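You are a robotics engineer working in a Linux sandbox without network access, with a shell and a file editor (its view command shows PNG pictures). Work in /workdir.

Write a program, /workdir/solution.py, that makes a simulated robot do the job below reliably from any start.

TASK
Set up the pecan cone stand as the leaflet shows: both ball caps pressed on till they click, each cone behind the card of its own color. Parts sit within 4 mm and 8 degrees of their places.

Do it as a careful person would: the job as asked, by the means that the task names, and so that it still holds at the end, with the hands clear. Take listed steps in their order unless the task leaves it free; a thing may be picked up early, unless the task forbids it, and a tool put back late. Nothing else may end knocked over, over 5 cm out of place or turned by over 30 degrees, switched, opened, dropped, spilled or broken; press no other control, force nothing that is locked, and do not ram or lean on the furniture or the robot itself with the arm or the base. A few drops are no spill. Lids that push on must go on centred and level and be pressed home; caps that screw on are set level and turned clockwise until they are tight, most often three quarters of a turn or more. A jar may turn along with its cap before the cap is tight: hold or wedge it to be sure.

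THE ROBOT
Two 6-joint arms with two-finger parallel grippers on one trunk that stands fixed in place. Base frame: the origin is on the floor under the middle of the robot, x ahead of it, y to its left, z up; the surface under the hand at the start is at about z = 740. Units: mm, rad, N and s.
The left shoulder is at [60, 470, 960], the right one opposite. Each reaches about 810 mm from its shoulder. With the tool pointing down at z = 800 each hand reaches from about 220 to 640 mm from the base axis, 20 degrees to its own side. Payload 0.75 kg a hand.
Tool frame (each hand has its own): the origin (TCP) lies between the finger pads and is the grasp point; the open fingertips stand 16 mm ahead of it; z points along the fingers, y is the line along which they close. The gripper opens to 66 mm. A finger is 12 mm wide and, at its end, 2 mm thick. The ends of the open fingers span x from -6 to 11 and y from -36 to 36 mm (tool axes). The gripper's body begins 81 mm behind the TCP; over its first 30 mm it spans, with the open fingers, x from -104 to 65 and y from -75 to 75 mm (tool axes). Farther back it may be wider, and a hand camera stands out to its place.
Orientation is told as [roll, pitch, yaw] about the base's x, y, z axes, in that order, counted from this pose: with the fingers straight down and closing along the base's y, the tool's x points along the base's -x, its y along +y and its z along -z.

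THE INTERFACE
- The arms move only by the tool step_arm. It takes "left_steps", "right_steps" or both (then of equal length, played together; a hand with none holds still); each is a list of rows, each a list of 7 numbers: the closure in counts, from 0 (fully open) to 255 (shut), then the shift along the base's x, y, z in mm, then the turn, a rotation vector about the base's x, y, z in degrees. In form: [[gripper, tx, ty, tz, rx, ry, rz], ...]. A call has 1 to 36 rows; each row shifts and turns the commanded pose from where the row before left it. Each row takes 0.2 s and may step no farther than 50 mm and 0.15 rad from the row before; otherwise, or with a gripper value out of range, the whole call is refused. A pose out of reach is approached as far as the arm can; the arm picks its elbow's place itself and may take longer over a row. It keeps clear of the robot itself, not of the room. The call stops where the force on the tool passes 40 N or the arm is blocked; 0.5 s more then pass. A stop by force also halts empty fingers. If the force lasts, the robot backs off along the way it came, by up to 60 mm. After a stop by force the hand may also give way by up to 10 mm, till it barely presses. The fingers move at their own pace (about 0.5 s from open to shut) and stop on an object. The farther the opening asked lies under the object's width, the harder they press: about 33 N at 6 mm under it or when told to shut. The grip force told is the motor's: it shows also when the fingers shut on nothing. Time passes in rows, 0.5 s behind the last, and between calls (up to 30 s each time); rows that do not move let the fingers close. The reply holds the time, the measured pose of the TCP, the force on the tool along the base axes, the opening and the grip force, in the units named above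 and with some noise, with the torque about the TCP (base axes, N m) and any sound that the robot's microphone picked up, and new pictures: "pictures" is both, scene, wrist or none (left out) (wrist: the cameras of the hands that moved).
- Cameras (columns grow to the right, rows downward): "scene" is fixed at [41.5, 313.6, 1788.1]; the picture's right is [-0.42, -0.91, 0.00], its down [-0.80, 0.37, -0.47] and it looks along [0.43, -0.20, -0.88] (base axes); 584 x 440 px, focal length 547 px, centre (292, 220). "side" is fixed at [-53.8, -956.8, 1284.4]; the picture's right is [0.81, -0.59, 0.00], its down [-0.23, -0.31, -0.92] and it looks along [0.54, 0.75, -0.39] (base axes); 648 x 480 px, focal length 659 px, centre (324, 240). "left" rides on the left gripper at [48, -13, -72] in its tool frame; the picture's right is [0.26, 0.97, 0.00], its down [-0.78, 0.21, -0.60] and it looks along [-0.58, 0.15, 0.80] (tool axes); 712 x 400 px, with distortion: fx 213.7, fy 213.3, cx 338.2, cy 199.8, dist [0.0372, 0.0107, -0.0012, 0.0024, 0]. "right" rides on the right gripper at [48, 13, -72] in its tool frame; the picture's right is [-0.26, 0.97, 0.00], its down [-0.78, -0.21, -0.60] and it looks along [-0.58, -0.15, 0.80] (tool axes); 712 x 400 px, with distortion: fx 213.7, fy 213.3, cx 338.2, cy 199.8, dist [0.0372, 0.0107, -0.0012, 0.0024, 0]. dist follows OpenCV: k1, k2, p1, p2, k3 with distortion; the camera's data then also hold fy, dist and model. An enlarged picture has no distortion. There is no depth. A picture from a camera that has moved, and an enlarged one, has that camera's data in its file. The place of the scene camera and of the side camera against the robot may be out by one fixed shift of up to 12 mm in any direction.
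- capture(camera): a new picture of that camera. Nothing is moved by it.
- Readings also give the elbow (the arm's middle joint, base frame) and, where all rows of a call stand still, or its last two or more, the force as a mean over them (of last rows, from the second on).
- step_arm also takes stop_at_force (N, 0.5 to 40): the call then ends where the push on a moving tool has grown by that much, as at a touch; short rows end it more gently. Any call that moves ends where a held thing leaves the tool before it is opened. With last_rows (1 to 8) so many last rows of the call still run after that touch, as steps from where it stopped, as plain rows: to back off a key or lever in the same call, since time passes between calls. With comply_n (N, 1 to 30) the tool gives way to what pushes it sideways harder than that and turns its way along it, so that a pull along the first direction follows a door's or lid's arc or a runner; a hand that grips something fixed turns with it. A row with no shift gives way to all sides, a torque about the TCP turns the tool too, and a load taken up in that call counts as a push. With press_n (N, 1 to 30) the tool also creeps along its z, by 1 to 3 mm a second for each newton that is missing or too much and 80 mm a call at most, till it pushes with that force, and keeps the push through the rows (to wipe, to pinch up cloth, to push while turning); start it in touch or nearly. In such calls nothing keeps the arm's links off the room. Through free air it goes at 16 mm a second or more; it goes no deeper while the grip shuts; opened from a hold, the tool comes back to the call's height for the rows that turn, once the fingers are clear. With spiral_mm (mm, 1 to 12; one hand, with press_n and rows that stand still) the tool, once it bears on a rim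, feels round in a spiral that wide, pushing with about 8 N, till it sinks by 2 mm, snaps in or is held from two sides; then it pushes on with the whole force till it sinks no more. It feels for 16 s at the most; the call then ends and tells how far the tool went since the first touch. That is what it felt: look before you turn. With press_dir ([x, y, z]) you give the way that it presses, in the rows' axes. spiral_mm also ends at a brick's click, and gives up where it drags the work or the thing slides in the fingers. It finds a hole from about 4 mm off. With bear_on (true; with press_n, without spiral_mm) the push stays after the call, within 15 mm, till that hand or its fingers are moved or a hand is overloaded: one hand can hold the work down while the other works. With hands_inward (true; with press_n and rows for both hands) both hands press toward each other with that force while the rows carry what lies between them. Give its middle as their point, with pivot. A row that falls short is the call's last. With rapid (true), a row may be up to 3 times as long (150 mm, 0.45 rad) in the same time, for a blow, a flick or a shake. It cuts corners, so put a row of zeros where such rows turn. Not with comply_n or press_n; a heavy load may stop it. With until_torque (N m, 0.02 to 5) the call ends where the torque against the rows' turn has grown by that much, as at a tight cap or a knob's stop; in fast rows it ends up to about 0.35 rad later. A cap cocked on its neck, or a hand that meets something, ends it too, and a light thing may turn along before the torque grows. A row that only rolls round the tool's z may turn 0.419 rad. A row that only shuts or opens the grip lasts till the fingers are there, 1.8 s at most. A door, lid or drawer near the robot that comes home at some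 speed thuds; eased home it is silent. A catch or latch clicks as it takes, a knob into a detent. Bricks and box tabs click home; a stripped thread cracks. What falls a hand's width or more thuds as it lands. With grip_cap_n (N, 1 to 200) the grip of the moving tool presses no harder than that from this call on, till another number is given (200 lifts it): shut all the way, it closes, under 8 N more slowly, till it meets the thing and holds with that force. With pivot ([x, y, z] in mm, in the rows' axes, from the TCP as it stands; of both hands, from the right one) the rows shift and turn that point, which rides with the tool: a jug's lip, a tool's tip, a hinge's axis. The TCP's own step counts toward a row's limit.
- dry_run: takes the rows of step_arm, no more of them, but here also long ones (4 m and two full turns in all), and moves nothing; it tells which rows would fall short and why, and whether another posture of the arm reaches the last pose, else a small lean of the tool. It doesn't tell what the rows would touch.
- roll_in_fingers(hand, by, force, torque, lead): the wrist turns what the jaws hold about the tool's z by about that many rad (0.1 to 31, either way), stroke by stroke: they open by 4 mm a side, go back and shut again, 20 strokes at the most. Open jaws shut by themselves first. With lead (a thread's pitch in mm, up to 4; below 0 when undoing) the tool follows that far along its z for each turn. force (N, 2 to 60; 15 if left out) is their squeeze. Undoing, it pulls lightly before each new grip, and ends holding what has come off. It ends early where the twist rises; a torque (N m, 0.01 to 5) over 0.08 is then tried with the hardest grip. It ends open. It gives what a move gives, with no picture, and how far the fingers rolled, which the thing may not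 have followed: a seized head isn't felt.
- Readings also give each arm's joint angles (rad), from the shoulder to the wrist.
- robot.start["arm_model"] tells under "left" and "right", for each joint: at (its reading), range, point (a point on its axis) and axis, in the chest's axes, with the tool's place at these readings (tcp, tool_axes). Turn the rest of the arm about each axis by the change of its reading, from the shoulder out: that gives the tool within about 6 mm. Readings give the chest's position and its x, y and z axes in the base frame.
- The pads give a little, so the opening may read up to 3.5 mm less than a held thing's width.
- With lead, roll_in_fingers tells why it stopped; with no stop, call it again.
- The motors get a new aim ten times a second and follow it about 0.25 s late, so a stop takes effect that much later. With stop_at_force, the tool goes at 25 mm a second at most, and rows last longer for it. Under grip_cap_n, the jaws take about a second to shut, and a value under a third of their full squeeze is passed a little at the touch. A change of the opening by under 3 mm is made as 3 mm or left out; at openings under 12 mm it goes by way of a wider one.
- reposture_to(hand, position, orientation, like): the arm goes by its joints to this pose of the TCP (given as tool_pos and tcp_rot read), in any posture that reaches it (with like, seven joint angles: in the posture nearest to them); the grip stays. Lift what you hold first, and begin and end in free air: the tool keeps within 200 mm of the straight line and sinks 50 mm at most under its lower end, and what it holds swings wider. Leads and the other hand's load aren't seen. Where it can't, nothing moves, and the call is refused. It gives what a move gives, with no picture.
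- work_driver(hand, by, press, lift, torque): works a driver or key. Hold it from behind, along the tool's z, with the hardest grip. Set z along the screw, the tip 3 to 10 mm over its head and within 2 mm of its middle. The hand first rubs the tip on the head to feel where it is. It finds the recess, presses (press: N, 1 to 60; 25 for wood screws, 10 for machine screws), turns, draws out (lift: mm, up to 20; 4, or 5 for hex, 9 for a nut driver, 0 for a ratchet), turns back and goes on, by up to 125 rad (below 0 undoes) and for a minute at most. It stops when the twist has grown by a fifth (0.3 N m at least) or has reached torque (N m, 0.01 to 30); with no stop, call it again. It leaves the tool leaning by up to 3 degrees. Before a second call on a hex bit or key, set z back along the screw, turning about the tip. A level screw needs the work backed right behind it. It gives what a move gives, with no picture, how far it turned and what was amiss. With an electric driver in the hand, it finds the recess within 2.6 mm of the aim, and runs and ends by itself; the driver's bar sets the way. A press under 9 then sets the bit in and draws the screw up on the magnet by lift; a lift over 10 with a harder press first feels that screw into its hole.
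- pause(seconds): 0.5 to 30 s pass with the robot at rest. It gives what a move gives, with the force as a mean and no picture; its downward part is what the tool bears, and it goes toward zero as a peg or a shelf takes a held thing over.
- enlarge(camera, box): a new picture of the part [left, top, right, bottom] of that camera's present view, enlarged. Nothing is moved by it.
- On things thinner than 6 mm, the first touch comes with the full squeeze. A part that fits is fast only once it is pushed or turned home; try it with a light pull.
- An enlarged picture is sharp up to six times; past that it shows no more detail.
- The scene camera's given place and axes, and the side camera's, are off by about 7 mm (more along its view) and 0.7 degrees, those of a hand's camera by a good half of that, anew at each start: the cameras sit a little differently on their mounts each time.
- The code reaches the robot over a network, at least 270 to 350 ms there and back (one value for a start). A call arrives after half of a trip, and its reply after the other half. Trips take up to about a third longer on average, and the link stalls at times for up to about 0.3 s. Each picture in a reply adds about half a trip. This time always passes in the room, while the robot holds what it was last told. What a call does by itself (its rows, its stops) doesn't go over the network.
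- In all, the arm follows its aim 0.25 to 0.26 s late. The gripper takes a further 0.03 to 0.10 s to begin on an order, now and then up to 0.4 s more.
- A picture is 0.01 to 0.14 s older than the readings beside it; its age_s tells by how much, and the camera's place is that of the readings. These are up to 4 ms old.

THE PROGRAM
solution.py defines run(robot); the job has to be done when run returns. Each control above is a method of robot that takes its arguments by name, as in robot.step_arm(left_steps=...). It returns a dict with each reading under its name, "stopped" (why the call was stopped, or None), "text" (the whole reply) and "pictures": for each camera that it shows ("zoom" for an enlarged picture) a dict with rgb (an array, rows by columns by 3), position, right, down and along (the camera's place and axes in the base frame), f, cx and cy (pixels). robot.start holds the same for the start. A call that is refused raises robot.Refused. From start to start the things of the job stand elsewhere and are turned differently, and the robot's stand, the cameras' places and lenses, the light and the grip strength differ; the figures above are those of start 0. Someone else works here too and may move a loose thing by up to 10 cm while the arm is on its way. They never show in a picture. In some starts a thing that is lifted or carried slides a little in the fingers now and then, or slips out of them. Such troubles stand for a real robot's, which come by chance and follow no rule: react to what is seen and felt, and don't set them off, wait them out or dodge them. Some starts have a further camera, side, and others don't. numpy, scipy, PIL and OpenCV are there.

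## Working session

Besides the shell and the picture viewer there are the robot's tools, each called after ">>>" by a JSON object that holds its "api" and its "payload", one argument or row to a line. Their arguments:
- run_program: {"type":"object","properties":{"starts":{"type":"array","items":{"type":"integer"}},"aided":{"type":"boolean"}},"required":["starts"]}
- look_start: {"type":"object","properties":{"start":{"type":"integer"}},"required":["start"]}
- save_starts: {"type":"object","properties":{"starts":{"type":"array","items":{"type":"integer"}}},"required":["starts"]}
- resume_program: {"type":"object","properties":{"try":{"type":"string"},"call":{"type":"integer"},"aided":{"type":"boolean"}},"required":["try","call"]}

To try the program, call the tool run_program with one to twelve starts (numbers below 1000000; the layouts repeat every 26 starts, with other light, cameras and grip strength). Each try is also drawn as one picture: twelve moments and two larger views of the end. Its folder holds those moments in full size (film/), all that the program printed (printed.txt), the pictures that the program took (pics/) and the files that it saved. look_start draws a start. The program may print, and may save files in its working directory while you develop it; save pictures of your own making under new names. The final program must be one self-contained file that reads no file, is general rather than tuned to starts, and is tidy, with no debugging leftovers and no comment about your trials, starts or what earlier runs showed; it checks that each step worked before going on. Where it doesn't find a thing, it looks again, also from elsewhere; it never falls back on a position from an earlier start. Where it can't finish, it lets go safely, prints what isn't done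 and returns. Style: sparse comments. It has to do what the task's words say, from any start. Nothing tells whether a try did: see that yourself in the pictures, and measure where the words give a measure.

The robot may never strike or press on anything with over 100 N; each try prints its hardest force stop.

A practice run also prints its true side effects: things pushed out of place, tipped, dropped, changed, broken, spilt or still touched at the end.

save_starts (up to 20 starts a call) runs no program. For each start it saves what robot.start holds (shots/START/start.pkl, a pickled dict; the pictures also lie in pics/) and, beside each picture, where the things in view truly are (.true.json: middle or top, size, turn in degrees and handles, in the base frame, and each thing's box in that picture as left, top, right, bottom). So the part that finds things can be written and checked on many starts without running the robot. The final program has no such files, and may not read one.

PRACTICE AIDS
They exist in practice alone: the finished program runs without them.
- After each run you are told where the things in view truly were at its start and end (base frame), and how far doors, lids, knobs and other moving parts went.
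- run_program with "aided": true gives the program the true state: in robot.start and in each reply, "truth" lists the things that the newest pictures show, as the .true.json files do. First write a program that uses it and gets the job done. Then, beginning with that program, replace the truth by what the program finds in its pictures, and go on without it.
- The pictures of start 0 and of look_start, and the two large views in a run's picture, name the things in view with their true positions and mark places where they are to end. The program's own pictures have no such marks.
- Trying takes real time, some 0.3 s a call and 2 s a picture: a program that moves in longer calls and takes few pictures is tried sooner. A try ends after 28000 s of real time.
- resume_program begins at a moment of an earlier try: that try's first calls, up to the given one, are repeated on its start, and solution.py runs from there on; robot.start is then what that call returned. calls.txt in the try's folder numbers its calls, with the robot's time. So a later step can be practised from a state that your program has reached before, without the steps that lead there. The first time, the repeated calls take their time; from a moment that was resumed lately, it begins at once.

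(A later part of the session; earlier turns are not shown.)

```bash
cd /workdir && cat src/c_parts.py src/d_vision.py
```

```text
# ---------------------------------------------------------------- the kit

TABLE = 740.0
COLOURS = {"red": -68.0, "green": 0.0, "blue": 68.0}
END, FRONT, BACK = 112.0, -22.0, 50.0
CONE_RIM = 112.8
CONE_SLOPE = np.arctan2(24.0 - 1.3, CONE_RIM)


def base_shape():
    s = Shape()
    s.rim(0, 0, 16, 256, 172, 1, 7)
    s.box((-128, 128), (-86, 86), (0, 16))
    for u in (-END, END):
        s.rim(u, 14, 16, 11.2, 129.4, -1)
    for u in COLOURS.values():
        s.rim(u, -72, 16, 57.2, 3, -1)
    return s


def shelf_shape():
    s = Shape()
    s.rim(0, 0, 10, 250, 54, 1, 6)
    s.box((-125, 125), (-27, 27), (0, 10))
    for u, r in ((-END, 4.6), (-68, 16), (0, 16), (68, 16), (END, 4.6)):
        s.ring(np.array([u, 0, 10]), r, -1, Z, True)
    return s


def board_shape():
    s = Shape()
    s.prism([(-64, 0), (64, 0), (64, 110), (6, 110), (6, 82), (-64, 82)], 10, np.array([Y, Z, X]).T)
    s.box((-5, 5), (-64, 64), (0, 82))
    s.box((-5, 5), (6, 64), (0, 110))
    s.peg(0, -36, 82, 104)
    s.peg(0, 36, 110, 132)
    return s


def post_shape():
    s = Shape()
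    s.turned(0, 0, 0, 9, 70, 9)
    s.ring(np.array([0, 0, 70.7]), 8.7, 1)
    s.ring(np.array([0, 0, 0.3]), 8.7, 1, -Z)
    s.peg(0, 0, 71, 85)
    return s


def plate_shape(length, thick, height):
    s = Shape()
    x = length / 2
    s.prism([(-x, 0), (x, 0), (x, height), (-x, height)], thick, np.array([X, Z, -Y]).T)
    s.box((-x, x), (-thick / 2, thick / 2), (0, height))
    return s


def cone_shape():
    s = Shape()
    s.turned(0, 0, 0, 1.3, CONE_RIM, 24.0)
    s.ring(np.array([0, 0, CONE_RIM]), 24.0, 1)
    s.turned(0, 0, CONE_RIM, 22, 122, 9, drawn=False)
    return s


def cap_shape():
    s = Shape()
    s.balls.append((np.array([0, 0, 10.9]), 11.8))
    s.solid(np.array([0, 0, 10.9]) + 11.8 * unit(np.delete(np.mgrid[-1:2, -1:2, -1:2].reshape(3, -1).T, 13, 0)))
    return s


def rack_shape():
    s = Shape()
    s.rim(0, 0, 16, 230, 156, 1, 7)
    s.box((-115, 115), (-78, 78), (0, 16))
    return s


def leaflet_shape():
    s = Shape()
    up, out = rx(rad(-32)) @ Z, rx(rad(-32)) @ -Y
    corners = [np.array([x, 0, 8]) + h * up for x, h in ((-210, 0), (210, 0), (210, 297), (-210, 297))]
    for a, b in zip(corners, np.roll(corners, -1, 0)):
        s.line(a, b, out, unit(np.cross(b - a, out)))
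    s.solid(corners + [(x, 160, 0) for x in (-210, 210)])
    return s


SHAPES = {kind: shape.bound() for kind, shape in {
    "base": base_shape(), "shelf": shelf_shape(), "board": board_shape(), "post": post_shape(),
    "sign": plate_shape(250, 16, 44), "card": plate_shape(56, 2, 40), "cone": cone_shape(), "cap": cap_shape(),
    "rack": rack_shape(), "leaflet": leaflet_shape()}.items()}

# the ways in which things lie on the table, the usual one first, each with the turn (degrees) that changes nothing
UPRIGHT = np.eye(4)
RESTS = {"cone": [(pose(ry(np.pi / 2 - CONE_SLOPE), (-60, 0, 1.3)), 360)], "cap": [(UPRIGHT, 1)],
         "shelf": [(UPRIGHT, 180)], "sign": [(UPRIGHT, 180)], "post": [(UPRIGHT, 1), (pose(ry(np.pi / 2), (-42, 0, 9)), 360)]}


class Thing:
    def __init__(self, kind, paint=None, T=UPRIGHT, shape=None):
        self.kind, self.paint, self.T = kind, paint, T
        self.shape = shape or SHAPES[kind]
        self.rests = RESTS.get(kind, [(UPRIGHT, 360)])
        # what it sits on or in, its place there, and the spread of its pose about that place and a pivot
        self.on, self.seat, self.play, self.pivot = None, None, None, self.shape.middle
        self.blur, self.margin = 0.2, 0.0
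        # its place in the rack, whether it has clicked onto a peg, and the tones in which it has shown
        self.home, self.fast, self.tones = None, False, []

    def __str__(self):
        return f"{self.paint} {self.kind}" if self.paint and self.kind in ("cone", "card") else self.kind

    def sit(self, on, seat, play, pivot=(0, 0, 0)):
        self.on, self.seat, self.play, self.pivot = on, seat, play, np.array(pivot, float)

    @property
    def middle(self):
        return apply(self.T, self.shape.middle)


def stocked_rack():
    rack = Thing("rack")
    parts = [Thing("board", "white", at(x, 0, 6)) for x in (-92, -42)]
    parts += [Thing("post", "white", at(8, y, 6)) for y in (-42, 42)]
    parts += [Thing("card", None, at(72, y, 6)) for y in (-44, 4, 52)]
    for part in parts:
        part.sit(rack, part.T, sliding(0.5, 0.4))
        part.home = part.T[:3, 3]
    return [rack] + parts


# ---------------------------------------------------------------- vision

BINS = 16


def tone(rgb):
    """Brightness and two hues, on scales that don't depend on the light."""
    L = np.log(rgb + 25)
    return np.stack([L.mean(-1), 1.6 * (L[..., 0] - L[..., 1]), 1.6 * (L[..., 2] - L[..., 1])], -1)


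def edge_distances(img):
    """For each direction of brightening, then for either sense, the distance to such an edge in half pixels."""
    F = cv2.GaussianBlur(tone(img), (0, 0), 0.8)
    F = F - 0.7 * cv2.GaussianBlur(F, (0, 0), 4)
    gx, gy = (cv2.Sobel(F, cv2.CV_32F, *d, scale=1 / 8) for d in ((1, 0), (0, 1)))
    a = 0.5 * np.arctan2(2 * (gx * gy).sum(-1), (gx * gx - gy * gy).sum(-1))
    g = gx * np.cos(a)[..., None] + gy * np.sin(a)[..., None]
    a = a + np.pi * (g[..., 0] < 0)
    size = norm(g, axis=-1)
    low = max(0.008, 2.2 * np.median(size))
    dx, dy = (np.clip(size * f(a) * 10000, -3e4, 3e4).astype(np.int16) for f in (np.cos, np.sin))
    found = cv2.Canny(dx, dy, low * 10000, low * 16000, L2gradient=True) > 0
    rows, cols = np.nonzero(found)
    a = a[found]
    maps = np.empty((BINS + BINS // 2,) + found.shape, np.uint8)
    for k in range(BINS):
        mask = np.ones(found.shape, np.uint8)
        hit = abs(wrap(a - k * 2 * np.pi / BINS)) < rad(21)
        mask[rows[hit], cols[hit]] = 0
        maps[k] = np.minimum(2 * cv2.distanceTransform(mask, cv2.DIST_L2, 3) + 0.5, 255)
    maps[BINS:] = np.minimum(maps[:BINS // 2], maps[BINS // 2:BINS])
    return maps


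class Lens:
    """A camera without distortion at the pose T; screens are what stands in its way."""

    def __init__(self, T, f, c, w, h, screens=()):
        self.T, self.f, self.c, self.w, self.h, self.screens = T, f, np.array(c, float), w, h, list(screens)

    @property
    def eye(self):
        return self.T[:3, 3]

    def project(self, P):
        Q = (P - self.eye) @ self.T[:3, :3]
        depth = np.maximum(Q[..., 2:], 1e-3)
        return self.c + self.f * Q[..., :2] / depth, depth[..., 0]

    def inside(self, uv, margin=3):
        return (uv > margin).all(-1) & (uv < np.array([self.w, self.h]) - 1 - margin).all(-1)

    def slopes(self, P):
        """How the pixels of points move as the points do."""
        Q = (P - self.eye) @ self.T[:3, :3]
        R = self.T[:3, :3].T
        return (R[None, :2] - (Q[:, :2] / Q[:, 2:])[:, :, None] * R[2]) * (self.f / Q[:, 2])[:, None, None]


class View(Lens):
    """An enlarged picture of a camera."""

    def __init__(self, picture, camera=None):
        self.rgb, self.camera = np.asarray(picture["rgb"]), camera
        super().__init__(camera_pose(picture), float(picture["f"]), (picture["cx"] - 0.5, picture["cy"] - 0.5),
                         *self.rgb.shape[1::-1])
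        self.smooth = cv2.GaussianBlur(self.rgb.astype(np.float32), (0, 0), 0.7)
        self.grain = float(np.median(norm(np.diff(tone(self.smooth[::5]), axis=1), axis=-1)))
        self.paints, self.doubt = {}, (2.0, 0.3)

    @cached_property
    def distances(self):
        return edge_distances(self.smooth)

    def painted(self, paint):
        if not self.paints:
            r, g, b = np.moveaxis(np.log(self.smooth + 12), -1, 0)
            light = np.percentile(g[::4, ::4], 75)
            self.paints = {"red": (r - g > 0.62) & (g - b < 0.33 * (r - g)), "green": (g - r > 0.1) & (g - b > 0.2),
                           "blue": (b - r > 0.15) & (b > g), "dark": g < light - 0.5,
                           "white": (r - b < 0.42) & (abs(r - g) < 0.25) & (g > light - 0.6)}
        return self.paints[paint]

    def pixels(self, P):
        """Rows and columns of points, and which of them lie in the picture."""
        uv = self.project(P)[0] + 0.5
        u, v = np.clip(uv[..., 0], 0, self.w - 1), np.clip(uv[..., 1], 0, self.h - 1)
        return v.astype(np.int32), u.astype(np.int32), (u == uv[..., 0]) & (v == uv[..., 1])

    def closeness(self, P, bins, width):
        v, u, shown = self.pixels(P)
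        near = (1 / (1 + (np.arange(256) / (2 * width)) ** 2)).astype(np.float32)
        return np.where(shown, near[self.distances[bins, v, u]], 0.25)

    def covered(self, things=()):
        mask = np.zeros((self.h, self.w), np.uint8)
        for thing in self.screens + list(things):
            for corners in thing.shape.corners:
                uv, depth = self.project(apply(thing.T, corners))
                if depth.min() > 3:
                    cv2.fillConvexPoly(mask, cv2.convexHull(uv.astype(np.int32)), 1)
        return mask > 0


def camera_pose(picture):
    return squared_up(pose(np.column_stack([picture[k] for k in ("right", "down", "along")]), picture["position"]))


def in_sight(eye, P, things):
    clear = np.ones(len(P), bool)
    for thing in things:
        back = inv(thing.T)
        clear &= ~hides(thing.shape, apply(back, eye), apply(back, P), thing.blur)
    return clear


class Trace:
    """The edge points of some things that a view should show; with others None, wherever they fall."""

    def __init__(self, view, things, others=(), pitch=5.0, most=400):
        rows = [np.zeros((0, 11))]
        screens = list(things) if others is None else list({id(t): t for t in (*things, *others, *view.screens)}.values())
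        for i, thing in enumerate(things):
            eye = apply(inv(thing.T), view.eye)
            E = thing.shape.seen_from(eye)
            P = apply(thing.T, E[:, :3])
            uv, depth = view.project(P)
            ahead = view.project(P + E[:, 3:6] @ thing.T[:3, :3].T * E[:, 9:10])[0]
            ok = (view.inside(uv) | (others is None)) & (depth > 15)
            walked = np.cumsum(np.minimum(norm(ahead - uv, axis=1), pitch) * ok) // pitch
            ok &= np.diff(walked, prepend=0) > 0
            E, P = E[ok], P[ok]
            if len(E):
                ok = ~hides(thing.shape, eye, E[:, :3], -0.4) & (P[:, 2] > TABLE - 3)
                ok &= in_sight(view.eye, P, [t for t in screens if t is not thing])
                rows.append(np.c_[E[ok, :9], E[ok, 10], np.full(ok.sum(), i)])
        rows = np.vstack(rows)
        if len(rows) > most:
            rows = rows[np.linspace(0, len(rows) - 1, most).astype(int)]
        self.view, self.things, self.rows = view, list(things), rows
        self.signed, self.owner = rows[:, 9] > 0, rows[:, 10].astype(int)
        self.update()

    def __len__(self):
        return len(self.rows)

    def update(self):
        T = np.array([t.T for t in self.things])[self.owner]
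        turn = lambda v: np.einsum("nij,nj->ni", T[:, :3, :3], v)
        self.P = turn(self.rows[:, :3]) + T[:, :3, 3]
        self.uv, self.depth = self.view.project(self.P)
        self.J = self.view.slopes(self.P)
        self.along = unit(np.einsum("nij,nj->ni", self.J, turn(self.rows[:, 3:6])))
        self.across = self.along[:, ::-1] * [1, -1]
        into = np.einsum("nij,nj->ni", self.J, turn(self.rows[:, 6:9]))
        self.across *= np.where((into * self.across).sum(1) < 0, -1, 1)[:, None]

    def bins(self):
        k = np.round(np.arctan2(self.across[:, 1], self.across[:, 0]) * BINS / (2 * np.pi)).astype(int)
        return np.where(self.signed, k % BINS, BINS + k % (BINS // 2))

    def motion(self, pivot):
        """Shifts across the edges, in pixels, for a twist of the things about pivot."""
        n = np.einsum("ni,nij->nj", self.across, self.J)
        return np.c_[n, np.cross(self.P - pivot, n)]

    def measure(self, reach):
        """Offsets to the edges in the picture, across each edge, and how clear these are."""
        half = int(2 * reach) + 3
        s = np.arange(-half, half + 1) * 0.5
        grid = (self.uv[:, None, None] + self.along[:, None, None] * np.array([-1.5, 0, 1.5])[None, :, None, None]
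                + self.across[:, None, None] * s[None, None, :, None]).reshape(-1, len(s), 2).astype(np.float32)
        strip = cv2.remap(self.view.smooth, grid, None, cv2.INTER_LINEAR, borderMode=cv2.BORDER_REPLICATE)
        strip = strip.reshape(len(self), 3, len(s), 3).mean(1)
        g = (strip[:, 2:] - strip[:, :-2]) / (strip.mean(1, keepdims=True) + 25)
        g = np.stack([g.mean(-1), 1.6 * (g[..., 0] - g[..., 1]), 1.6 * (g[..., 2] - g[..., 1])], -1)
        size = norm(g, axis=-1)
        size *= ~self.signed[:, None] | (g[..., 0] > 0)
        mid, left, right = size[:, 1:-1], size[:, :-2], size[:, 2:]
        peak = (mid > left) & (mid >= right) & (mid > max(0.012, 1.3 * self.view.grain))
        s = s[2:-2]
        k = np.argmax(peak * np.sqrt(np.minimum(mid, 0.1)) * np.exp(-0.5 * (s / (0.6 * reach)) ** 2), 1)
        i = np.arange(len(self))
        mid, left, right = mid[i, k], left[i, k], right[i, k]
        offset = s[k] + 0.25 * (right - left) / np.maximum(2 * mid - left - right, 1e-9) * peak[i, k]
        return offset, peak[i, k] * np.minimum(mid / 0.04, 1)

    def hits(self):
        """How well each point lies on an edge, from 0 to 1."""
        if not len(self):
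            return np.zeros(0)
        self.update()
        offset, clear = self.measure(2.5)
        return clear * np.exp(-(offset / 1.5) ** 4)


def support(traces, thing=None):
    """The share of the points that lie on an edge, a little less where they are few."""
    hits = [t.hits()[[thing in (None, t.things[i]) for i in t.owner]] for t in traces if len(t)]
    hits = np.concatenate(hits + [np.zeros(0)])
    return float(hits.sum() / (len(hits) + 4))


def spread(shift, turn, R=None):
    """The square root of a twist's covariance: mm and degrees along the axes R."""
    L = np.diag(np.r_[np.ones(3) * shift, np.ones(3) * rad(turn)])
    return L if R is None else np.kron(np.eye(2), R) @ L


def sliding(shift, turn):
    return spread((shift, shift, 0), (0, 0, turn))[:, [0, 1, 5]]


class Freedom:
    """Views or things that may move together by the twist L @ z about pivot, with z of unit spread."""

    def __init__(self, members, L, pivot, moved=np.zeros(6)):
        self.members, self.L, self.pivot = list(members), L, np.array(pivot, float)
        self.z = np.linalg.lstsq(L, moved)[0]

    def set(self, z):
        M = twist(self.L @ z, self.pivot) @ inv(twist(self.L @ self.z, self.pivot))
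        self.z = np.array(z)
        for member in self.members:
            member.T = M @ member.T

    def moves(self, trace):
        return np.array([t in self.members for t in trace.things], float)[trace.owner] - (trace.view in self.members)

    def motion(self, trace):
        moves = self.moves(trace)
        if not moves.any():
            return np.zeros((len(trace), len(self.z)))
        return moves[:, None] * trace.motion(self.pivot + (self.L @ self.z)[:3]) @ self.L


class Swell:
    """Shading makes round things look a little thicker or thinner than they are, which mustn't pass for distance."""

    z = np.zeros(1)

    def __init__(self, view):
        self.view = view

    def set(self, z):
        pass

    def motion(self, trace):
        rounded = np.array([t.kind in ("cap", "cone", "post") for t in trace.things])[trace.owner]
        return (0.5 * (trace.view is self.view) * rounded * trace.view.f / trace.depth)[:, None]


def refine(traces, freedoms, reaches=(4, 3, 2, 2)):
    """Moves the freedoms till the edges fit; gives the covariance that is left."""
    traces = [t for t in traces if len(t)]
    cuts = np.cumsum([len(f.z) for f in freedoms])
    H = np.eye(cuts[-1])
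    for reach in reaches if traces else ():
        J, r, w = [], [], []
        for trace in traces:
            trace.update()
            offset, clear = trace.measure(reach)
            J.append(np.hstack([f.motion(trace) for f in freedoms]))
            r.append(offset)
            w.append(clear)
        J, r, w = np.vstack(J), np.concatenate(r), np.concatenate(w)
        z = np.concatenate([f.z for f in freedoms])
        step = np.zeros(len(z))
        for scale in (reach * 0.6, reach * 0.4, reach * 0.3):
            weight = w / (1 + ((r - J @ step) / scale) ** 2) ** 2
            H = (J.T * weight) @ J + np.eye(len(z))
            step = np.linalg.solve(H, J.T @ (weight * r) - z)
        for f, part in zip(freedoms, np.split(z + step, cuts[:-1])):
            f.set(part)
    for trace in traces:
        trace.update()
    return np.linalg.inv(H)


def search(traces, freedom, tries=900):
    """Finds the best fit within the freedom's spread, by a swarm of guesses that narrows down."""
    traces = [t for t in traces if len(t) and freedom.moves(t).any()]
    if not traces:
        return
    total = sum(np.count_nonzero(freedom.moves(t)) for t in traces)
    now = twist(freedom.L @ freedom.z, freedom.pivot)
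    sets, J = [], []
    for t in traces:
        t.update()
        pick = np.flatnonzero(freedom.moves(t))
        pick = pick[np.linspace(0, len(pick) - 1, max(1, min(len(pick), 160 * len(pick) // total))).astype(int)]
        sets.append((t.view, t.P[pick], t.bins()[pick]))
        J.append(freedom.motion(t)[pick])
    J = np.vstack(J)
    gain, axes = np.linalg.eigh(J.T @ J / len(J))
    gain = np.sqrt(np.maximum(gain, 1e-12))

    def score(zs, width):
        xi = zs @ freedom.L.T
        R, shift = Rotation.from_rotvec(xi[:, 3:]).as_matrix(), xi[:, None, :3]
        fit = 0
        for view, P, bins in sets:
            if view in freedom.members:
                Q = apply(now, (P - freedom.pivot - shift) @ R + freedom.pivot)
            else:
                Q = (apply(inv(now), P) - freedom.pivot) @ R.transpose(0, 2, 1) + shift + freedom.pivot
            fit = fit + view.closeness(Q, bins, width).sum(1)
        return fit / len(J) - 0.004 * (zs * zs).sum(1)

    rng = np.random.default_rng(1)
    zs = np.vstack([freedom.z, freedom.z + rng.normal(size=(2 * tries, len(gain)))])
    width = max(gain.max() / 3.5, 2.0)
    while True:
        best = zs[np.argsort(-score(zs, width))[:tries // 30]]
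        if width < 1.6:
            break
        jitter = rng.normal(size=(30 * len(best), len(gain))) * np.minimum(0.6 * width / gain, 0.5) @ axes.T
        zs = np.vstack([best, np.repeat(best, 30, 0) + jitter])
        width *= 0.7
    freedom.set(best[0])


def put(group, T):
    """Moves things together, so that the first comes to T."""
    M = T @ inv(group[0].T)
    for thing in group:
        thing.T = squared_up(M @ thing.T)


def within(trace, thing):
    """Rows and columns of the pixels just within the traced edges of a thing."""
    inset = np.maximum(0.2 * thing.shape.box_half.min() * trace.view.f / trace.depth, 2.5)[:, None]
    own = (trace.owner == trace.things.index(thing)) & ((trace.rows[:, 2] < CONE_RIM - 0.1) | (thing.kind != "cone"))
    u, v = (trace.uv + inset * trace.across + 0.5)[own].astype(int).T
    return np.clip(v, 0, trace.view.h - 1), np.clip(u, 0, trace.view.w - 1)


def paint_share(traces, thing):
    """How much of what lies just within the thing's edges has its colour."""
    shares = [t.view.painted(thing.paint)[within(t, thing)] for t in traces if len(t) and thing in t.things]
    shares = np.concatenate(shares + [np.zeros(0)])
    return float((shares.sum() + 1) / (len(shares) + 2))


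def quality(traces, thing):
    """How sure it is, from 0 to 1, that the thing and those traced with it lie where they are put."""
    if thing.paint in (None, "white") or thing.kind == "card":
        return support(traces)
    return support(traces) * min(1, paint_share(traces, thing) / 0.55)


def likely_places(view, group, rest, period, centre, size, others):
    """Poses on the table at which the edges of a group of things might lie, the likeliest first."""
    root = group[0]
    step = 3 if root.shape.radius < 80 else 6
    grid = np.mgrid[-size[0]:size[0] + 1:step, -size[1]:size[1] + 1:step].transpose(1, 2, 0) + centre[:2]
    covered = view.covered(others)
    height = TABLE + apply(rest, root.shape.middle)[2]
    v, u, shown = view.pixels(np.dstack([grid, np.full(grid.shape[:2], height)]))
    if root.paint:
        shown &= cv2.blur((view.painted(root.paint) & ~covered).astype(np.float32), (5, 5))[v, u] > 0.3
    if not shown.any():
        return []
    centre = grid[shown].mean(0)
    rows, cols = (np.flatnonzero(shown.any(axis)) for axis in (1, 0))
    grid, shown = (a[rows[0]:rows[-1] + 1, cols[0]:cols[-1] + 1] for a in (grid, shown))
    width = 0.7 * step * view.f / norm(np.r_[centre, TABLE] - view.eye)
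    near = (255 / (1 + (np.arange(256) / (2 * width)) ** 2)).astype(np.uint8)[view.distances]
    near[:, covered] = 64
    K = np.array([[view.f, 0, view.c[0]], [0, view.f, view.c[1]], [0, 0, 1]]) @ view.T[:3, :3].T
    onto_grid = step * K[:, [1, 0, 2]]
    yaws = rad(np.arange(0, period, 5))
    fits = np.zeros((len(yaws),) + shown.shape, np.float32)
    for fit, yaw in zip(fits, yaws):
        put(group, at(*centre, TABLE, yaw) @ rest)
        trace = Trace(view, group, None, pitch=3, most=70)
        for P, k in zip(trace.P + np.r_[grid[0, 0] - centre, 0] - view.eye, trace.bins()):
            onto_grid[:, 2] = K @ P
            fit += cv2.warpPerspective(near[k], onto_grid, shown.shape[::-1],
                                       flags=cv2.WARP_INVERSE_MAP | cv2.INTER_NEAREST, borderValue=64)
        fit *= shown / (255 * max(len(trace), 1))
    places = []
    while len(places) < 7 and fits.max() > 0.36:
        i, *cell = np.unravel_index(fits.argmax(), fits.shape)
        places.append(at(*grid[tuple(cell)], TABLE, yaws[i]) @ rest)
        fits[(abs(wrap(yaws - yaws[i])) < 0.4)[:, None, None] & (norm(grid - grid[tuple(cell)], axis=2) < 18)] = 0
    return places


def rate(views, group, T, others):
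    """Fits a group of things to the views, sliding it from the pose T; gives how sure that is, and the pose."""
    put(group, T)
    root, before = group[0], [view.T for view in views]
    freedoms = [Freedom(group, sliding(5, 4), root.middle)]
    for view in views:
        ray = turn_onto(Z, unit(root.middle - view.eye))
        freedoms.append(Freedom([view], spread((0.7, 0.7, view.doubt[0]), view.doubt[1], ray), root.middle))
    for reaches in ((6, 4, 3), (3, 2)):
        traces = [Trace(view, group, others, most=150) for view in views]
        refine(traces, freedoms, reaches)
    sure = quality(traces, root) * min(1, 0.45 + share_shown(views, group, others))
    for view, T in zip(views, before):
        view.T = T
    return sure, root.T


def share_shown(views, group, others):
    """How much of a group of things the best of the views shows."""
    count = lambda view, screens: len(Trace(view, group, screens, most=9999))
    return max(count(view, others) / max(count(view, None), 20) for view in views)


def overlaps(a, b):
    cores = (apply(inv(other.T) @ one.T, 0.6 * one.shape.wires + 0.4 * one.shape.middle) for one, other in ((a, b), (b, a)))
    return any(depth_in(other.shape, core).max() > 1 for other, core in zip((b, a), cores))


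def detect(views, group, centre, size, others):
    """The best fit of a group of things that rests somewhere in an area of the table: how sure it is, and the pose."""
    root, before = group[0], group[0].T
    places = ((view, T) for view in views for rest in root.rests
              for T in likely_places(view, group, *rest, np.array(centre, float), size, others))
    best = 0.0, before
    for view, T in places:
        sure, T = rate([view], group, T, others)
        if sure > max(0.55, best[0] - 0.05) and not any(overlaps(root, other) for other in others):
            best = max(best, rate(views, group, T, others), key=lambda fit: fit[0])
        if best[0] > 0.88:
            break
    put(group, before)
    return best
```

```bash
cd /workdir && cat src/e_arm.py src/h_plan.py
```

```text
# ---------------------------------------------------------------- arms

UPPER, FORE, HAND, BEND = 305.94, 300.0, 199.7, 0.1974
LOW, HIGH = np.array([[-2.0, -1.5, 0.42, -2.7, 0.2, -2.98], [2.0, 1.17, 2.9, 2.7, 2.14, 2.98]])
SWEEP = np.array([550, 550, 450, 220, 220, 150])
SIDES = {"left": -1.0, "right": 1.0}
TIP, OPEN = np.array([3.5, 0.0, 16.0]), 66.0

# how far each joint trails its aim (rad): by the weights' levers, by torque (N m), by friction, which grows with the load
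SAG = np.array([[0, 0, 0, 0], [-45, -35, -6.4, -0.4], [0, -32.5, -25.5, -12.8],
                [0, 0, -43.4, 5.9], [0, 0, -17.4, -2.5], [0, 0, 0, 6.8]]) / 1000
SOFTNESS = 1 / np.array([60.0, 265, 227, 56, 150, 56])
FRICTION, FRICTION_GROWTH = np.array([2.1, 2, 3.3, 1.4, 2.5, 2.3]) / 1000, np.array([0, 0.62, 0.51, 0, 0, 0])
# how far a joint goes before its friction is taken to have turned, and before it trails steadily
REVERSAL, RUN_UP = np.array([[3, 0.7, 1.5, 4, 3, 4], [9, 8, 24, 8, 12, 8]]) / 1000

# spread of what calibration finds: joint offsets, flex of shoulder and elbow, the camera's mount, height
ERRORS = np.r_[rad([1.5, 1, 1, 3, 2, 3]), 0.01, 0.01, 4, 4, 6, rad([0.4, 0.4, 0.4]), 2]


def shoulder(side):
    return np.array([60.0, -470.0 * side, 960.0])


def chain(side, q):
    """The tool's pose, the joints' axes, a point on each, and the frames of upper arm and forearm."""
    waist = rz(side * q[0])
    upper, fore = waist @ ry(q[1] + BEND), waist @ ry(q[1] + q[2])
    rolled = fore @ rz(side * q[3])
    R = rolled @ ry(q[4]) @ rz(side * q[5])
    top = shoulder(side)
    elbow = top + upper[:, 2] * UPPER
    wrist = elbow + fore[:, 2] * FORE
    axes = np.array([side * Z, waist[:, 1], waist[:, 1], side * fore[:, 2], rolled[:, 1], side * R[:, 2]])
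    points = np.array([top, top, elbow, wrist, wrist, wrist])
    return pose(R, wrist + R[:, 2] * HAND), axes, points, (pose(upper, top), pose(rolled, elbow))


def forward(side, q):
    return chain(side, q)[0]


def jacobian(side, q, pivot):
    _, axes, points, _ = chain(side, q)
    return np.vstack([np.cross(axes, pivot - points).T, axes.T])


def inverse(side, T):
    """Joint angles for one or many poses, with the elbow up and the wrist bent forward; straight if out of reach."""
    x, y, z = np.moveaxis(T[..., :3, 3] - HAND * T[..., :3, 2] - shoulder(side), -1, 0)
    d = np.clip(np.sqrt(x * x + y * y + z * z), 100, UPPER + FORE - 0.01)
    heading, pitch = np.arctan2(y, x), np.arctan2(np.hypot(x, y), z)
    q1 = pitch - np.arccos((UPPER ** 2 + d * d - FORE ** 2) / (2 * UPPER * d)) - BEND
    pitch = pitch + np.arccos((FORE ** 2 + d * d - UPPER ** 2) / (2 * FORE * d))
    c, s, cp, sp = (f(a)[..., None] for a in (heading, pitch) for f in (np.cos, np.sin))
    ahead, across, up = c * T[..., 0, :3] + s * T[..., 1, :3], c * T[..., 1, :3] - s * T[..., 0, :3], T[..., 2, :3]
    under, along = cp * ahead - sp * up, sp * ahead + cp * up
    return np.stack([side * heading, q1, pitch - q1, side * np.arctan2(across[..., 2], under[..., 2]),
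                     np.arccos(np.clip(along[..., 2], -1, 1)), side * np.arctan2(along[..., 1], -along[..., 0])], -1)


def levers(side, q):
    """For each joint, the levers (m) of weights at elbow, wrist, along the tool and beside it."""
    T, axes, points, _ = chain(side, q)
    arms = np.array([points[2] - points[1], points[3] - points[2], 200 * T[:3, 2], 200 * T[:3, 0]])
    carried = np.arange(6)[:, None] <= [1, 2, 5, 5]
    return axes @ np.cross(Z, arms).T * carried / 1000


def body(margin, blur, *solids, pitch=6.0):
    """A thing without edges to look for, given by convex solids and the room to be kept round it."""
    shape = Shape()
    for corners in solids:
        shape.solid(corners)
    thing = Thing("body", shape=shape.bound(pitch))
    thing.margin, thing.blur = margin, blur
    return thing


def slices(*levels):
    return [(x, y, z) for xs, ys, zs in levels for x in xs for y in ys for z in zs]


def arm_bodies(side):
    """Two fingers, hand, forearm and upper arm."""
    fingers = []
    for s in (1, -1):
        tip, pad = ((-1.5, 8.5), (0, 2 * s), [16]), ((-7, 11.5), (1.5 * s, 8 * s), [0])
        neck, root = ((-21, 19), (5 * s, 22 * s), [-38]), ((-22, 26), (6 * s, 29 * s), (-52, -81))
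        fingers.append(body(1.0, 1.5, slices(tip, pad, neck), slices(neck, root), pitch=3.0))
    hand = body(4.0, 3.0, slices(((-24, 24), (-75, 75), (-108, -81))), slices(((-33, 33), (-38, 38), (-215, -95))),
                slices(((36, 64), (13 * side - 13, 13 * side + 13), (-96, -66))),
                slices(((-100, -56), (-23, 23), [-92]), ((-106, -30), (-23, 23), [-112]), ((-70, -30), (-23, 23), [-138])))
    fore = body(12.0, 8.0, slices(((-25, 25), (-25, 25), (0, 190))), slices(((-28, 28), (-38, 38), (190, 325))), pitch=15.0)
    upper = body(15.0, 10.0, slices(((-85, 30), (-40, 40), (0, 335))), pitch=25.0)
    return fingers + [hand, fore, upper]


class Trouble(Exception):
    """A step didn't go as planned; the thing at hand is then looked for and taken up anew."""


class Arm:
    """One arm. Its true pose T is its reading, put right by the calibration and by the last look."""

    def __init__(self, robot, name):
        self.robot, self.name, self.side = robot, name, SIDES[name]
        self.errors, self.bias = np.zeros(len(ERRORS)), np.zeros(6)
        self.bodies, self.ghosts = arm_bodies(self.side), arm_bodies(self.side)
        self.closure, self.snapped = 0, False
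        # the thing in the fingers, its pose in the tool's frame, and the opening below which it has left them
        self.held, self.grip, self.least_width = None, None, 0.0
        # for each joint: what it trails beyond the model when it goes back and forth, and the way it last went
        self.trail, self.way = np.zeros((2, 6)), np.zeros(6)
        self.note(robot.start)
        self.mount = inv(forward(self.side, self.q)) @ camera_pose(robot.start["pictures"][name])
        self.aim, self.aim_known = forward(self.side, self.q), False

    def note(self, reply):
        roll, pitch, yaw = reply[self.name + "_tcp_rot"]
        self.width, self.joints = reply[self.name + "_gripper_width"], list(reply[self.name + "_joint angles"])
        self.load = reply[self.name + "_contact_force"][2]
        self.stand_at(pose(rz(yaw) @ ry(pitch) @ rx(roll) @ DOWN, reply[self.name + "_tool_pos"]))

    def stand_at(self, reading):
        self.q = inverse(self.side, reading)
        self.update()

    def update(self):
        self.T = self.place(self.bodies, self.q, self.width)
        if self.held:
            self.held.T = self.T @ self.grip

    def flexed(self, q, errors):
        q = q + errors[:6]
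        q[1:3] += errors[6:8] * (levers(self.side, q)[1:3, :2].sum(1) - [0.4, 0.25]) / 0.25
        return q

    def place(self, bodies, q, width):
        """Puts the bodies where the arm is at these readings; gives the tool's pose."""
        T, _, _, (upper, fore) = chain(self.side, self.flexed(q, self.errors))
        T = twist(self.bias + np.r_[0, 0, self.errors[14], 0, 0, 0], T[:3, 3]) @ T
        for thing, frame in zip(bodies, (T @ at(y=width / 2), T @ at(y=-width / 2), T, fore, upper)):
            thing.T = frame
        return T

    def camera_on(self, T, errors):
        return T @ twist(errors[8:14], self.mount[:3, 3]) @ self.mount

    def camera_at(self, q, errors):
        return self.camera_on(at(z=errors[14]) @ forward(self.side, self.flexed(q, errors)), errors)

    def solve(self, T):
        """The readings at which the tool is truly at T, or None."""
        q = inverse(self.side, twist(-self.bias - np.r_[0, 0, self.errors[14], 0, 0, 0], T[:3, 3]) @ T)
        if q[2] < BEND + 0.05:
            return None
        q -= self.errors[:6]
        q -= self.flexed(q, self.errors) - q - self.errors[:6]
        return q if (q > LOW).all() and (q < HIGH).all() else None

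    def aim_for(self, q, force=np.zeros(3)):
        torque = jacobian(self.side, q, forward(self.side, q)[:3, 3])[:3].T @ force / 1000
        sag = (levers(self.side, q) * SAG).sum(1) + SOFTNESS * torque
        back, forth = self.trail
        return q + sag + self.way * (FRICTION + FRICTION_GROWTH * abs(sag)) + back + (forth - back) * (1 + self.way) / 2

    def play(self, aims):
        """Sends joint aims as rows of the tool's pose."""
        for first in range(0, len(aims), 36):
            rows = []
            for q in aims[first:first + 36]:
                T = forward(self.side, q)
                step = np.r_[T[:3, 3] - self.aim[:3, 3], deg(rotvec(T[:3, :3] @ self.aim[:3, :3].T))]
                step /= max(1, norm(step[:3]) / 49, norm(step[3:]) / 8.5)
                rows.append([self.closure, *step.tolist()])
                self.aim = pose(rot(rad(step[3:])) @ self.aim[:3, :3], self.aim[:3, 3] + step[:3])
            self.send(rows)

    def send(self, rows, **options):
        self.heed(self.robot.step_arm(**{self.name + "_steps": rows}, **options))

    def heed(self, reply):
        self.note(reply)
        self.snapped |= bool(re.search("heard:.*(snap|click)", reply["text"]))
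        if reply["stopped"]:
            self.aim, self.aim_known = forward(self.side, self.q), False
            if "left the tool" in reply["stopped"]:
                self.least_width = np.inf
        if self.has_dropped:
            raise Trouble(f"the {self.held} slipped out of the {self.name} hand")
        if reply["stopped"]:
            raise Trouble(f"the {self.name} arm was stopped")

    @property
    def has_dropped(self):
        return self.held is not None and self.width < self.least_width

    def reset_aim(self):
        """Tells the robot outright where to aim, since the sum of many rows drifts; in free air only."""
        if not self.aim_known:
            self.way[:] = 0
        aim = self.aim if self.aim_known else forward(self.side, self.aim_for(self.q))
        angles = Rotation.from_matrix(aim[:3, :3] @ DOWN).as_euler("xyz").tolist()
        with suppress(self.robot.Refused):
            reply = self.robot.reposture_to(hand=self.name, position=aim[:3, 3].tolist(), orientation=angles, like=self.joints)
            self.aim, self.aim_known = aim, True
            self.heed(reply)

    def follow(self, path, learn=0.0):
        """Runs through joint readings, and learns that share of what the joints still lack at the end."""
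        aims, before = [], self.q
        for q in path:
            self.way = np.clip(self.way + (q - before) / REVERSAL, -1, 1)
            aims.append(self.aim_for(q))
            before = q
        self.play(aims + aims[-1:])
        shares = learn * (0.65 + 0.35 * np.outer([-1, 1], self.way))
        self.trail = np.clip(self.trail + shares * (path[-1] - self.q), -0.012, 0.012)

    def sweep(self, route, speed=38.0):
        """Goes through joint readings, by straight lines in the joints' space."""
        path = []
        for a, b in zip(route, route[1:]):
            rows = max(norm((b - a) * SWEEP), 315 * norm(b - a)) / speed
            if rows > 0.05:
                path += [a + (b - a) * t for t in eased(rows)]
        self.follow(path or route[-1:])

    def straight(self, A, B, speed):
        """Joint readings along the line from A to B at speed mm a row, or None beyond the reach."""
        xi = untwist(B @ inv(A), A[:3, 3])
        path = [self.solve(between(A, B, t)) for t in eased(max(norm(xi[:3]), 300 * norm(xi[3:])) / speed)]
        if any(q is None for q in path) or abs(np.diff([path[0]] + path, axis=0)).max() > 1:
            return None
        return path

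    def move(self, *poses, speed=15.0):
        paths = [self.straight(A, B, speed) for A, B in zip((self.T,) + poses, poses)]
        if None in paths:
            raise Trouble(f"out of the {self.name} arm's reach")
        self.follow(sum(paths, []))

    def descend(self, T, onward, learn):
        """Comes down to T in free air. Each joint takes a run-up, so that its friction is as on the way onward."""
        goals = [self.solve(goal) for goal in (raised(self.T, 5), raised(T, 11), T, raised(T, -onward))]
        if any(q is None for q in goals):
            raise Trouble(f"out of the {self.name} arm's reach")
        up, top, q, end = goals
        way = np.where(end - q > -0.2 * REVERSAL, 1, -1)
        top = q - way * np.maximum(way * (q - top), RUN_UP)
        there = [up + (top - up) * t for t in eased(norm((top - up) * SWEEP) / 14 + 0.01)]
        self.follow([up] + there + [top + (q - top) * t for t in (0, 0, 0.3, 0.6, 0.85, 1)], learn)

    def push(self, *forces):
        """Bears down where the tool stands, with one force (N) after the other."""
        self.way = np.sign(np.linalg.solve(jacobian(self.side, self.q, self.T[:3, 3]), -np.eye(6)[2])) * [0, 1, 1, 0, 0, 0]
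        self.play([self.aim_for(self.q, -force * Z) for force in forces])

    def hold(self, thing, grip):
        """Takes it that the thing sits in the fingers at grip, but may have slid along the pads."""
        self.held, self.grip, tool = thing, grip, inv(grip)
        thing.sit(self, grip, spread((1.0, 0.4, 1.0), (0.7, 1.5, 0.5), tool[:3, :3]), apply(tool, TIP))
        self.update()

    def miss(self, T, points):
        """How far points that ride with the tool are from where they would be with the tool at T."""
        return apply(T, points) - apply(self.T, points)

    def set_fingers(self, width, force=200):
        self.closure = int(np.clip(round((OPEN - width) / 0.2588), 0, 255))
        self.send([[self.closure, 0, 0, 0, 0, 0, 0]] * (3 if force > 100 else 7), grip_cap_n=force)


def eased(rows):
    """Shares of a way of so many full rows, with a gentle start and end."""
    n = int(np.ceil(rows)) + (2 if rows > 1 else 0)
    steps = np.minimum(np.minimum(np.arange(n) + 1, n - np.arange(n) - 0.3) / 2.2, 1) if n > 1 else np.ones(1)
    return np.cumsum(steps) / steps.sum()


# ---------------------------------------------------------------- holds

def pinch(point, closing, approach):
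    R = np.column_stack([np.cross(closing, approach), closing, approach])
    return pose(R, point - R @ TIP)


class Grips:
    """The ways to hold a kind of thing, as tool poses in its frame; turns leave the thing looking the same."""

    def __init__(self, kind, closing, width, opening, rise, points, leans, turns=1, past=0.0, force=200):
        self.closing, self.width, self.opening, self.rise, self.force = closing, width, opening, rise, force
        self.turns = np.array([at(yaw=2 * np.pi * k / turns) for k in range(turns)])
        hand, thing = arm_bodies(1)[2], Thing(kind)
        poses, costs = [], []
        for point, cost in points:
            for lean in rad(leans):
                approach = rot(closing * lean) @ -Z
                lift = 5 * abs(np.sin(lean)) * (point[2] < 5)
                for sense in (1, -1):
                    hand.T = pinch(np.array(point) + past * approach + lift * Z, sense * closing, approach)
                    if gap(hand, thing, 10) > 6:
                        poses.append(hand.T)
                        costs.append(cost + 0.6 * lean ** 2)
        self.poses, self.costs = np.array(poses), np.array(costs)


def both_ways(most, step):
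    return np.arange(-most, most + 1, step)


LIFTS = {
    "board": Grips("board", X, 10, 22, 50, [((0, 5, 66), 0), ((0, 25, 88), 0.3), ((0, -20, 66), 0.3)], both_ways(50, 10)),
    "shelf": Grips("shelf", Y, 54, 66, 30, [((0, 0, 2.5), 0)], both_ways(40, 10), turns=2),
    "cap": Grips("cap", Y, 23.6, 36, 35, [((0, 0, 10.9), 0)], range(0, 51, 10), turns=24, past=4),
    "cone": Grips("cone", Y, 41, 58, 40, [((0, 0, 95), 0)], range(20, 111, 10), turns=24, past=5, force=12),
    "post": Grips("post", Y, 18, 32, 40, [((0, 0, 60), 0)], range(0, 91, 10), turns=24, past=5),
    "sign": Grips("sign", Y, 16, 34, 35, [((x, 0, 26), abs(x) / 40) for x in (-50, -25, 0, 25, 50)], both_ways(60, 15)),
    "card": Grips("card", Y, 2, 14, 25, [((0, 0, 35), 0)], both_ways(30, 10))}
LIFTS["sign"].turns = LIFTS["shelf"].turns
SLIDES = {
    "base": Grips("base", X, 10.4, 17.5, 35, [((u, v, 9), abs(v) / 200) for u in (-122.8, 122.8) for v in (-36, 0, 62)],
                  both_ways(45, 15)),
    "sign": Grips("sign", Y, 16, 40, 35, [((x, 0, 24), abs(x) / 200) for x in (-112, -70, 70, 112)], both_ways(60, 15))}


def strain(arm, T):
    """How near to their limits tool poses bring the joints; infinite beyond them."""
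    q = inverse(arm.side, T) - arm.errors[:6]
    spare = np.minimum(q - LOW, HIGH - q)
    return np.where(spare.min(-1) > 0.04, 6 * (np.maximum(0.4 - spare, 0) ** 2).sum(-1), np.inf)


class Stances:
    """What it costs an arm to hold a thing at each of many poses, by grip and turn; room is checked on demand."""

    def __init__(self, cell, arm, thing, poses, grips, rise, extra=0.0):
        self.cell, self.arm, self.thing, self.poses, self.grips, self.rise = cell, arm, thing, np.array(poses), grips, rise
        self.holds = grips.turns[None] @ grips.poses[:, None]
        tools = self.poses[0] @ self.holds
        fit = (abs(tools[..., 2, 1]) < 0.3) & (tools[..., 2, 2] < 0.2)
        crooked = 6 * tools[fit][:, 2, 1] ** 2
        tools = self.poses[:, None] @ self.holds[fit]
        self.cost = np.full((len(poses),) + fit.shape, np.inf)
        self.cost[:, fit] = (strain(arm, tools) + strain(arm, raised(tools, rise + 8))) / 2 + crooked
        self.cost += np.reshape(extra, (-1, 1, 1)) + grips.costs[:, None] / 2
        self.best, self.checked = self.cost.min(2), set()

    def hold(self, p, g):
        return self.holds[g, self.cost[p, g].argmin()]

    def confirm(self, p, g):
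        """Whether the best turn for this pose and grip is known to have room; else its cost is put right."""
        key = p, g, self.cost[p, g].argmin()
        if key in self.checked:
            return True
        self.checked.add(key)
        self.cost[key] += self.cell.crowding(self.arm, self.thing, self.poses[p] @ self.holds[key[1:]], self.grips, self.rise)
        self.best[p, g] = self.cost[p, g].min()
        return False


def resting(x, y, yaw, level=TABLE):
    """Many poses on a level."""
    T = np.zeros(np.shape(x) + (4, 4)) + at(z=level)
    T[..., 0, 0], T[..., 0, 1], T[..., 0, 3] = np.cos(yaw), -np.sin(yaw), x
    T[..., 1, 0], T[..., 1, 1], T[..., 1, 3] = np.sin(yaw), np.cos(yaw), y
    return T


def footprint(thing, poses):
    """For many poses of a thing, points that cover what it takes up of the table."""
    P = np.vstack(thing.shape.corners)
    outline = P[ConvexHull(apply(poses[0], P)[:, :2]).vertices]
    rim = np.vstack([np.linspace(a, b, int(norm(b - a) / 14) + 1, endpoint=False)
                     for a, b in zip(outline, np.roll(outline, 1, 0))])
    P = np.vstack([rim[::k] * share + outline.mean(0) * (1 - share) for k, share in ((1, 1), (2, 0.7), (3, 0.4), (9, 0.1))])
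    return P @ poses[:, :2, :3].transpose(0, 2, 1) + poses[:, None, :2, 3]


def floor_room(prints, things):
    """The least distance on the table between each footprint and the things."""
    free = np.ones((600, 400), np.uint8)
    cells = lambda P: np.round((P + [0, 900]) / 3).astype(np.int32)
    for thing in things:
        for corners in thing.shape.corners:
            cv2.fillConvexPoly(free, cv2.convexHull(cells(apply(thing.T, corners)[:, :2])), 0)
    cell = np.clip(cells(prints), 0, [399, 599])
    return 3 * np.minimum(cv2.distanceTransform(free, cv2.DIST_L2, 5), 99)[cell[..., 1], cell[..., 0]].min(-1)


# ---------------------------------------------------------------- plans

class Planner(Cell):
    """Works out which arm takes a thing how, and where it goes next."""

    def __init__(self, robot):
        super().__init__(robot)
        # tool poses at which something went wrong in the present step
        self.setbacks = []

    def crowding(self, arm, thing, tool, grips, rise):
        """What the lack of room for the open hand costs at a tool pose and above it, and what a setback there does."""
        others, room = self.obstacles(thing)[:-1], 12.0
        least = -2.5 * (thing is arm.held)
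        for height in (0, rise / 2, rise):
            q = arm.solve(raised(tool, height))
            if q is None:
                return np.inf
            room = self.room(arm, q, grips.opening, others, room)
            if room < least or any(gap(part, self.table, 20) < part.margin for part in arm.ghosts[2:4]):
                return np.inf
        again = sum(norm(untwist(tool @ inv(T), T[:3, 3]) * [1, 1, 0.2, 100, 100, 100]) < 14 for T in self.setbacks)
        return (1 - room / 12) ** 2 + 0.8 * again

    def stances(self, thing, poses, rise=0.0, extra=0.0):
        grips = LIFTS[thing.kind]
        return [Stances(self, arm, thing, poses, grips, max(rise, grips.rise), extra) for arm in self.arms.values()]

    def direct(self, starts, ends):
        """The cheapest carry by one arm: cost, arm, hold, and the pose of the thing at its end."""
        for _ in range(3000):
            costs = np.array([a.best[0] + b.best for a, b in zip(starts, ends)])
            k, p, g = np.unravel_index(costs.argmin(), costs.shape)
            if costs[k, p, g] == np.inf:
                break
            if starts[k].confirm(0, g) and ends[k].confirm(p, g):
                return costs[k, p, g], starts[k].arm, starts[k].hold(0, g), ends[k].poses[p]
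        return np.inf, None, None, None

    def by_table(self, starts, stops, ends):
        """The cheapest carry to a stop from which another carry leads to the end; given like a direct one."""
        for _ in range(3000):
            first, second = (np.hstack([a.best[0] + b.best for a, b in zip(some, stops)]) for some in (starts, ends))
            costs = first.min(1) + second.min(1)
            p = costs.argmin()
            if costs[p] == np.inf:
                break
            (k, g), (j, h) = (divmod(leg[p].argmin(), leg.shape[1] // 2) for leg in (first, second))
            if starts[k].confirm(0, g) and ends[j].confirm(0, h) and stops[k].confirm(p, g) and stops[j].confirm(p, h):
                return costs[p], starts[k].arm, starts[k].hold(0, g), stops[k].poses[p]
        return np.inf, None, None, None

    def by_hand(self, thing, starts, ends):
        """The cheapest way from hand to hand: cost, giver, its hold, the pose of the thing, and the taker's hold."""
        x, y, z, yaw = np.mgrid[290:400:50, -140:61:100, 1010:1071:60, 0:360:30].reshape(4, -1)
        poses = resting(x, y, rad(yaw))
        poses[:, 2, 3] = z
        grips = copy(LIFTS[thing.kind])
        grips.turns = grips.turns[:1]
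        air = [Stances(self, arm, thing, poses, grips, 10) for arm in self.arms.values()]
        costs = np.array([(starts[k].best[0] + air[k].best)[:, :, None] + (ends[1 - k].best[0] + air[1 - k].best)[:, None]
                          for k in (0, 1)])
        tips = grips.poses[:, :3, :3] @ TIP + grips.poses[:, :3, 3]
        costs[..., norm(tips[:, None] - tips, axis=2) < 40] = np.inf
        for _ in range(1500):
            k, p, g, h = np.unravel_index(costs.argmin(), costs.shape)
            if costs[k, p, g, h] == np.inf:
                break
            for some, index, part in ((starts[k], g, costs[k, :, g]), (ends[1 - k], h, costs[k, :, :, h])):
                before = some.best[0, index]
                if not some.confirm(0, index):
                    part += some.best[0, index] - before
                    break
            else:
                giver, taker = air[k].arm, air[1 - k].arm
                q, other = giver.solve(poses[p] @ grips.poses[g]), taker.solve(poses[p] @ grips.poses[h])
                if q is not None and other is not None:
                    giver.place(giver.ghosts, q, grips.opening)
                    if min(gap(a, b, 15) for a in giver.ghosts[:3] for b in self.hand_at(taker, other, grips.opening)) < 15:
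                        costs[:, :, g, h] = np.inf
                    elif min(self.room(taker, other, grips.opening, giver.ghosts + self.obstacles(thing), 5),
                             self.room(giver, q, grips.opening, self.obstacles(thing), 5, (thing.shape, inv(grips.poses[g])))) >= 5:
                        return costs[k, p, g, h], giver, starts[k].hold(0, g), poses[p], (grips.poses[g], grips.poses[h])
                costs[k, p, g, h] = np.inf
        return np.inf, None, None, None, None

    def hand_at(self, arm, q, width):
        arm.place(arm.ghosts, q, width)
        return arm.ghosts[:3]

    def stops(self, thing, keep_clear=()):
        poses, extra = self.free_spots(thing, keep_clear)
        return self.stances(thing, poses, extra=extra)

    def free_spots(self, thing, keep_clear=()):
        """Poses in which a thing can be laid down on the table, or a shelf on the other one, and what each costs."""
        rest, period = thing.rests[0]
        x, y, yaw = np.mgrid[int(self.edge):660:18, -440:441:22, 0:period:15].reshape(3, -1)
        poses = resting(x, y, rad(yaw)) @ rest
        prints = footprint(thing, poses)
        room = floor_room(prints, self.obstacles(*self.family(thing))[:-1] + list(keep_clear))
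        extra = np.where(room > 14, (np.maximum(45 - room, 0) / 30) ** 2, np.inf)
        extra += np.where(prints[..., 0].min(1) > self.edge + 6, 0, np.inf)
        extra += norm(poses[:, :2, 3] - thing.T[:2, 3], axis=1) / 1500
        for other in self.all("shelf") * (thing.kind == "shelf"):
            if other is not thing and self.family(other) == [other] and other.on is None:
                # set off to one side, so that the fingers can't catch both
                tops = np.array([other.T @ at(y=y, z=10) for y in (-11, 11)])
                clear = floor_room(footprint(thing, tops), keep_clear) > 10
                poses, extra = np.vstack([poses, tops]), np.r_[extra, np.where(clear, -1.0, np.inf)]
        pick = np.argsort(extra)[:min(np.isfinite(extra).sum(), 2500)]
        if not len(pick):
            raise Trouble(f"there is no room to lay the {thing} down")
        return poses[pick], extra[pick]

    def way_over_table(self, thing, worth, movable=()):
        """Poses through which a thing can be slid to where worth, a cost of poses, is least."""
        here = np.r_[thing.T[:2, 3], yaw_of(thing.T)]
        steps = np.mgrid[-24:5, -16:17, 0:36]
        nodes = steps.reshape(3, -1).T * [15, 15, rad(10)] + here
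        poses = resting(*nodes.T)
        start = np.flatnonzero(~steps.any(0).ravel())[0]
        prints = footprint(thing, poses)
        room = floor_room(prints, self.obstacles(thing, *movable)[:-1])
        toll = 1 + (np.maximum(28 - room, 0) / 8) ** 2
        for other in movable:
            toll += {"shelf": 0.3, "cap": 1.0}.get(other.kind, 4.0) * (floor_room(prints, [other]) < 14)
        free = np.flatnonzero((room >= min(9, room[start] - 1)) & (nodes[:, 0] >= min(self.edge + 60, here[0])))
        tools = poses[free, None] @ SLIDES[thing.kind].poses
        holdable = np.zeros((len(nodes), 2 * tools.shape[1]), bool)
        holdable[free] = np.hstack([np.isfinite(strain(arm, tools)) for arm in self.arms.values()])
        links = []
        for step in np.delete(np.mgrid[-1:2, -1:2, -1:2].reshape(3, -1).T, 13, 0):
            ahead = np.ravel_multi_index((np.array(np.unravel_index(free, steps.shape[1:])).T + step).T, steps.shape[1:],
                                         mode=("clip", "clip", "wrap"))
            ok = (holdable[free] & holdable[ahead]).any(1) & (ahead != free)
            links.append(np.c_[free, ahead, 0.02 * norm(step) * (toll[free] + toll[ahead]) / 2][ok])
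        a, b, length = np.vstack(links).T
        graph = csr_array((length, (a.astype(np.int32), b.astype(np.int32))), shape=(len(nodes),) * 2)
        costs, before = dijkstra(graph, indices=start, return_predecessors=True)
        reached = np.isfinite(costs)
        costs[reached] += worth(poses[reached]) + 0.15 * toll[reached]
        costs[start] -= 0.3
        way = [costs.argmin()]
        if costs[way[0]] == np.inf:
            return None
        while way[0] != start:
            way.insert(0, before[way[0]])
        return poses[way]
```

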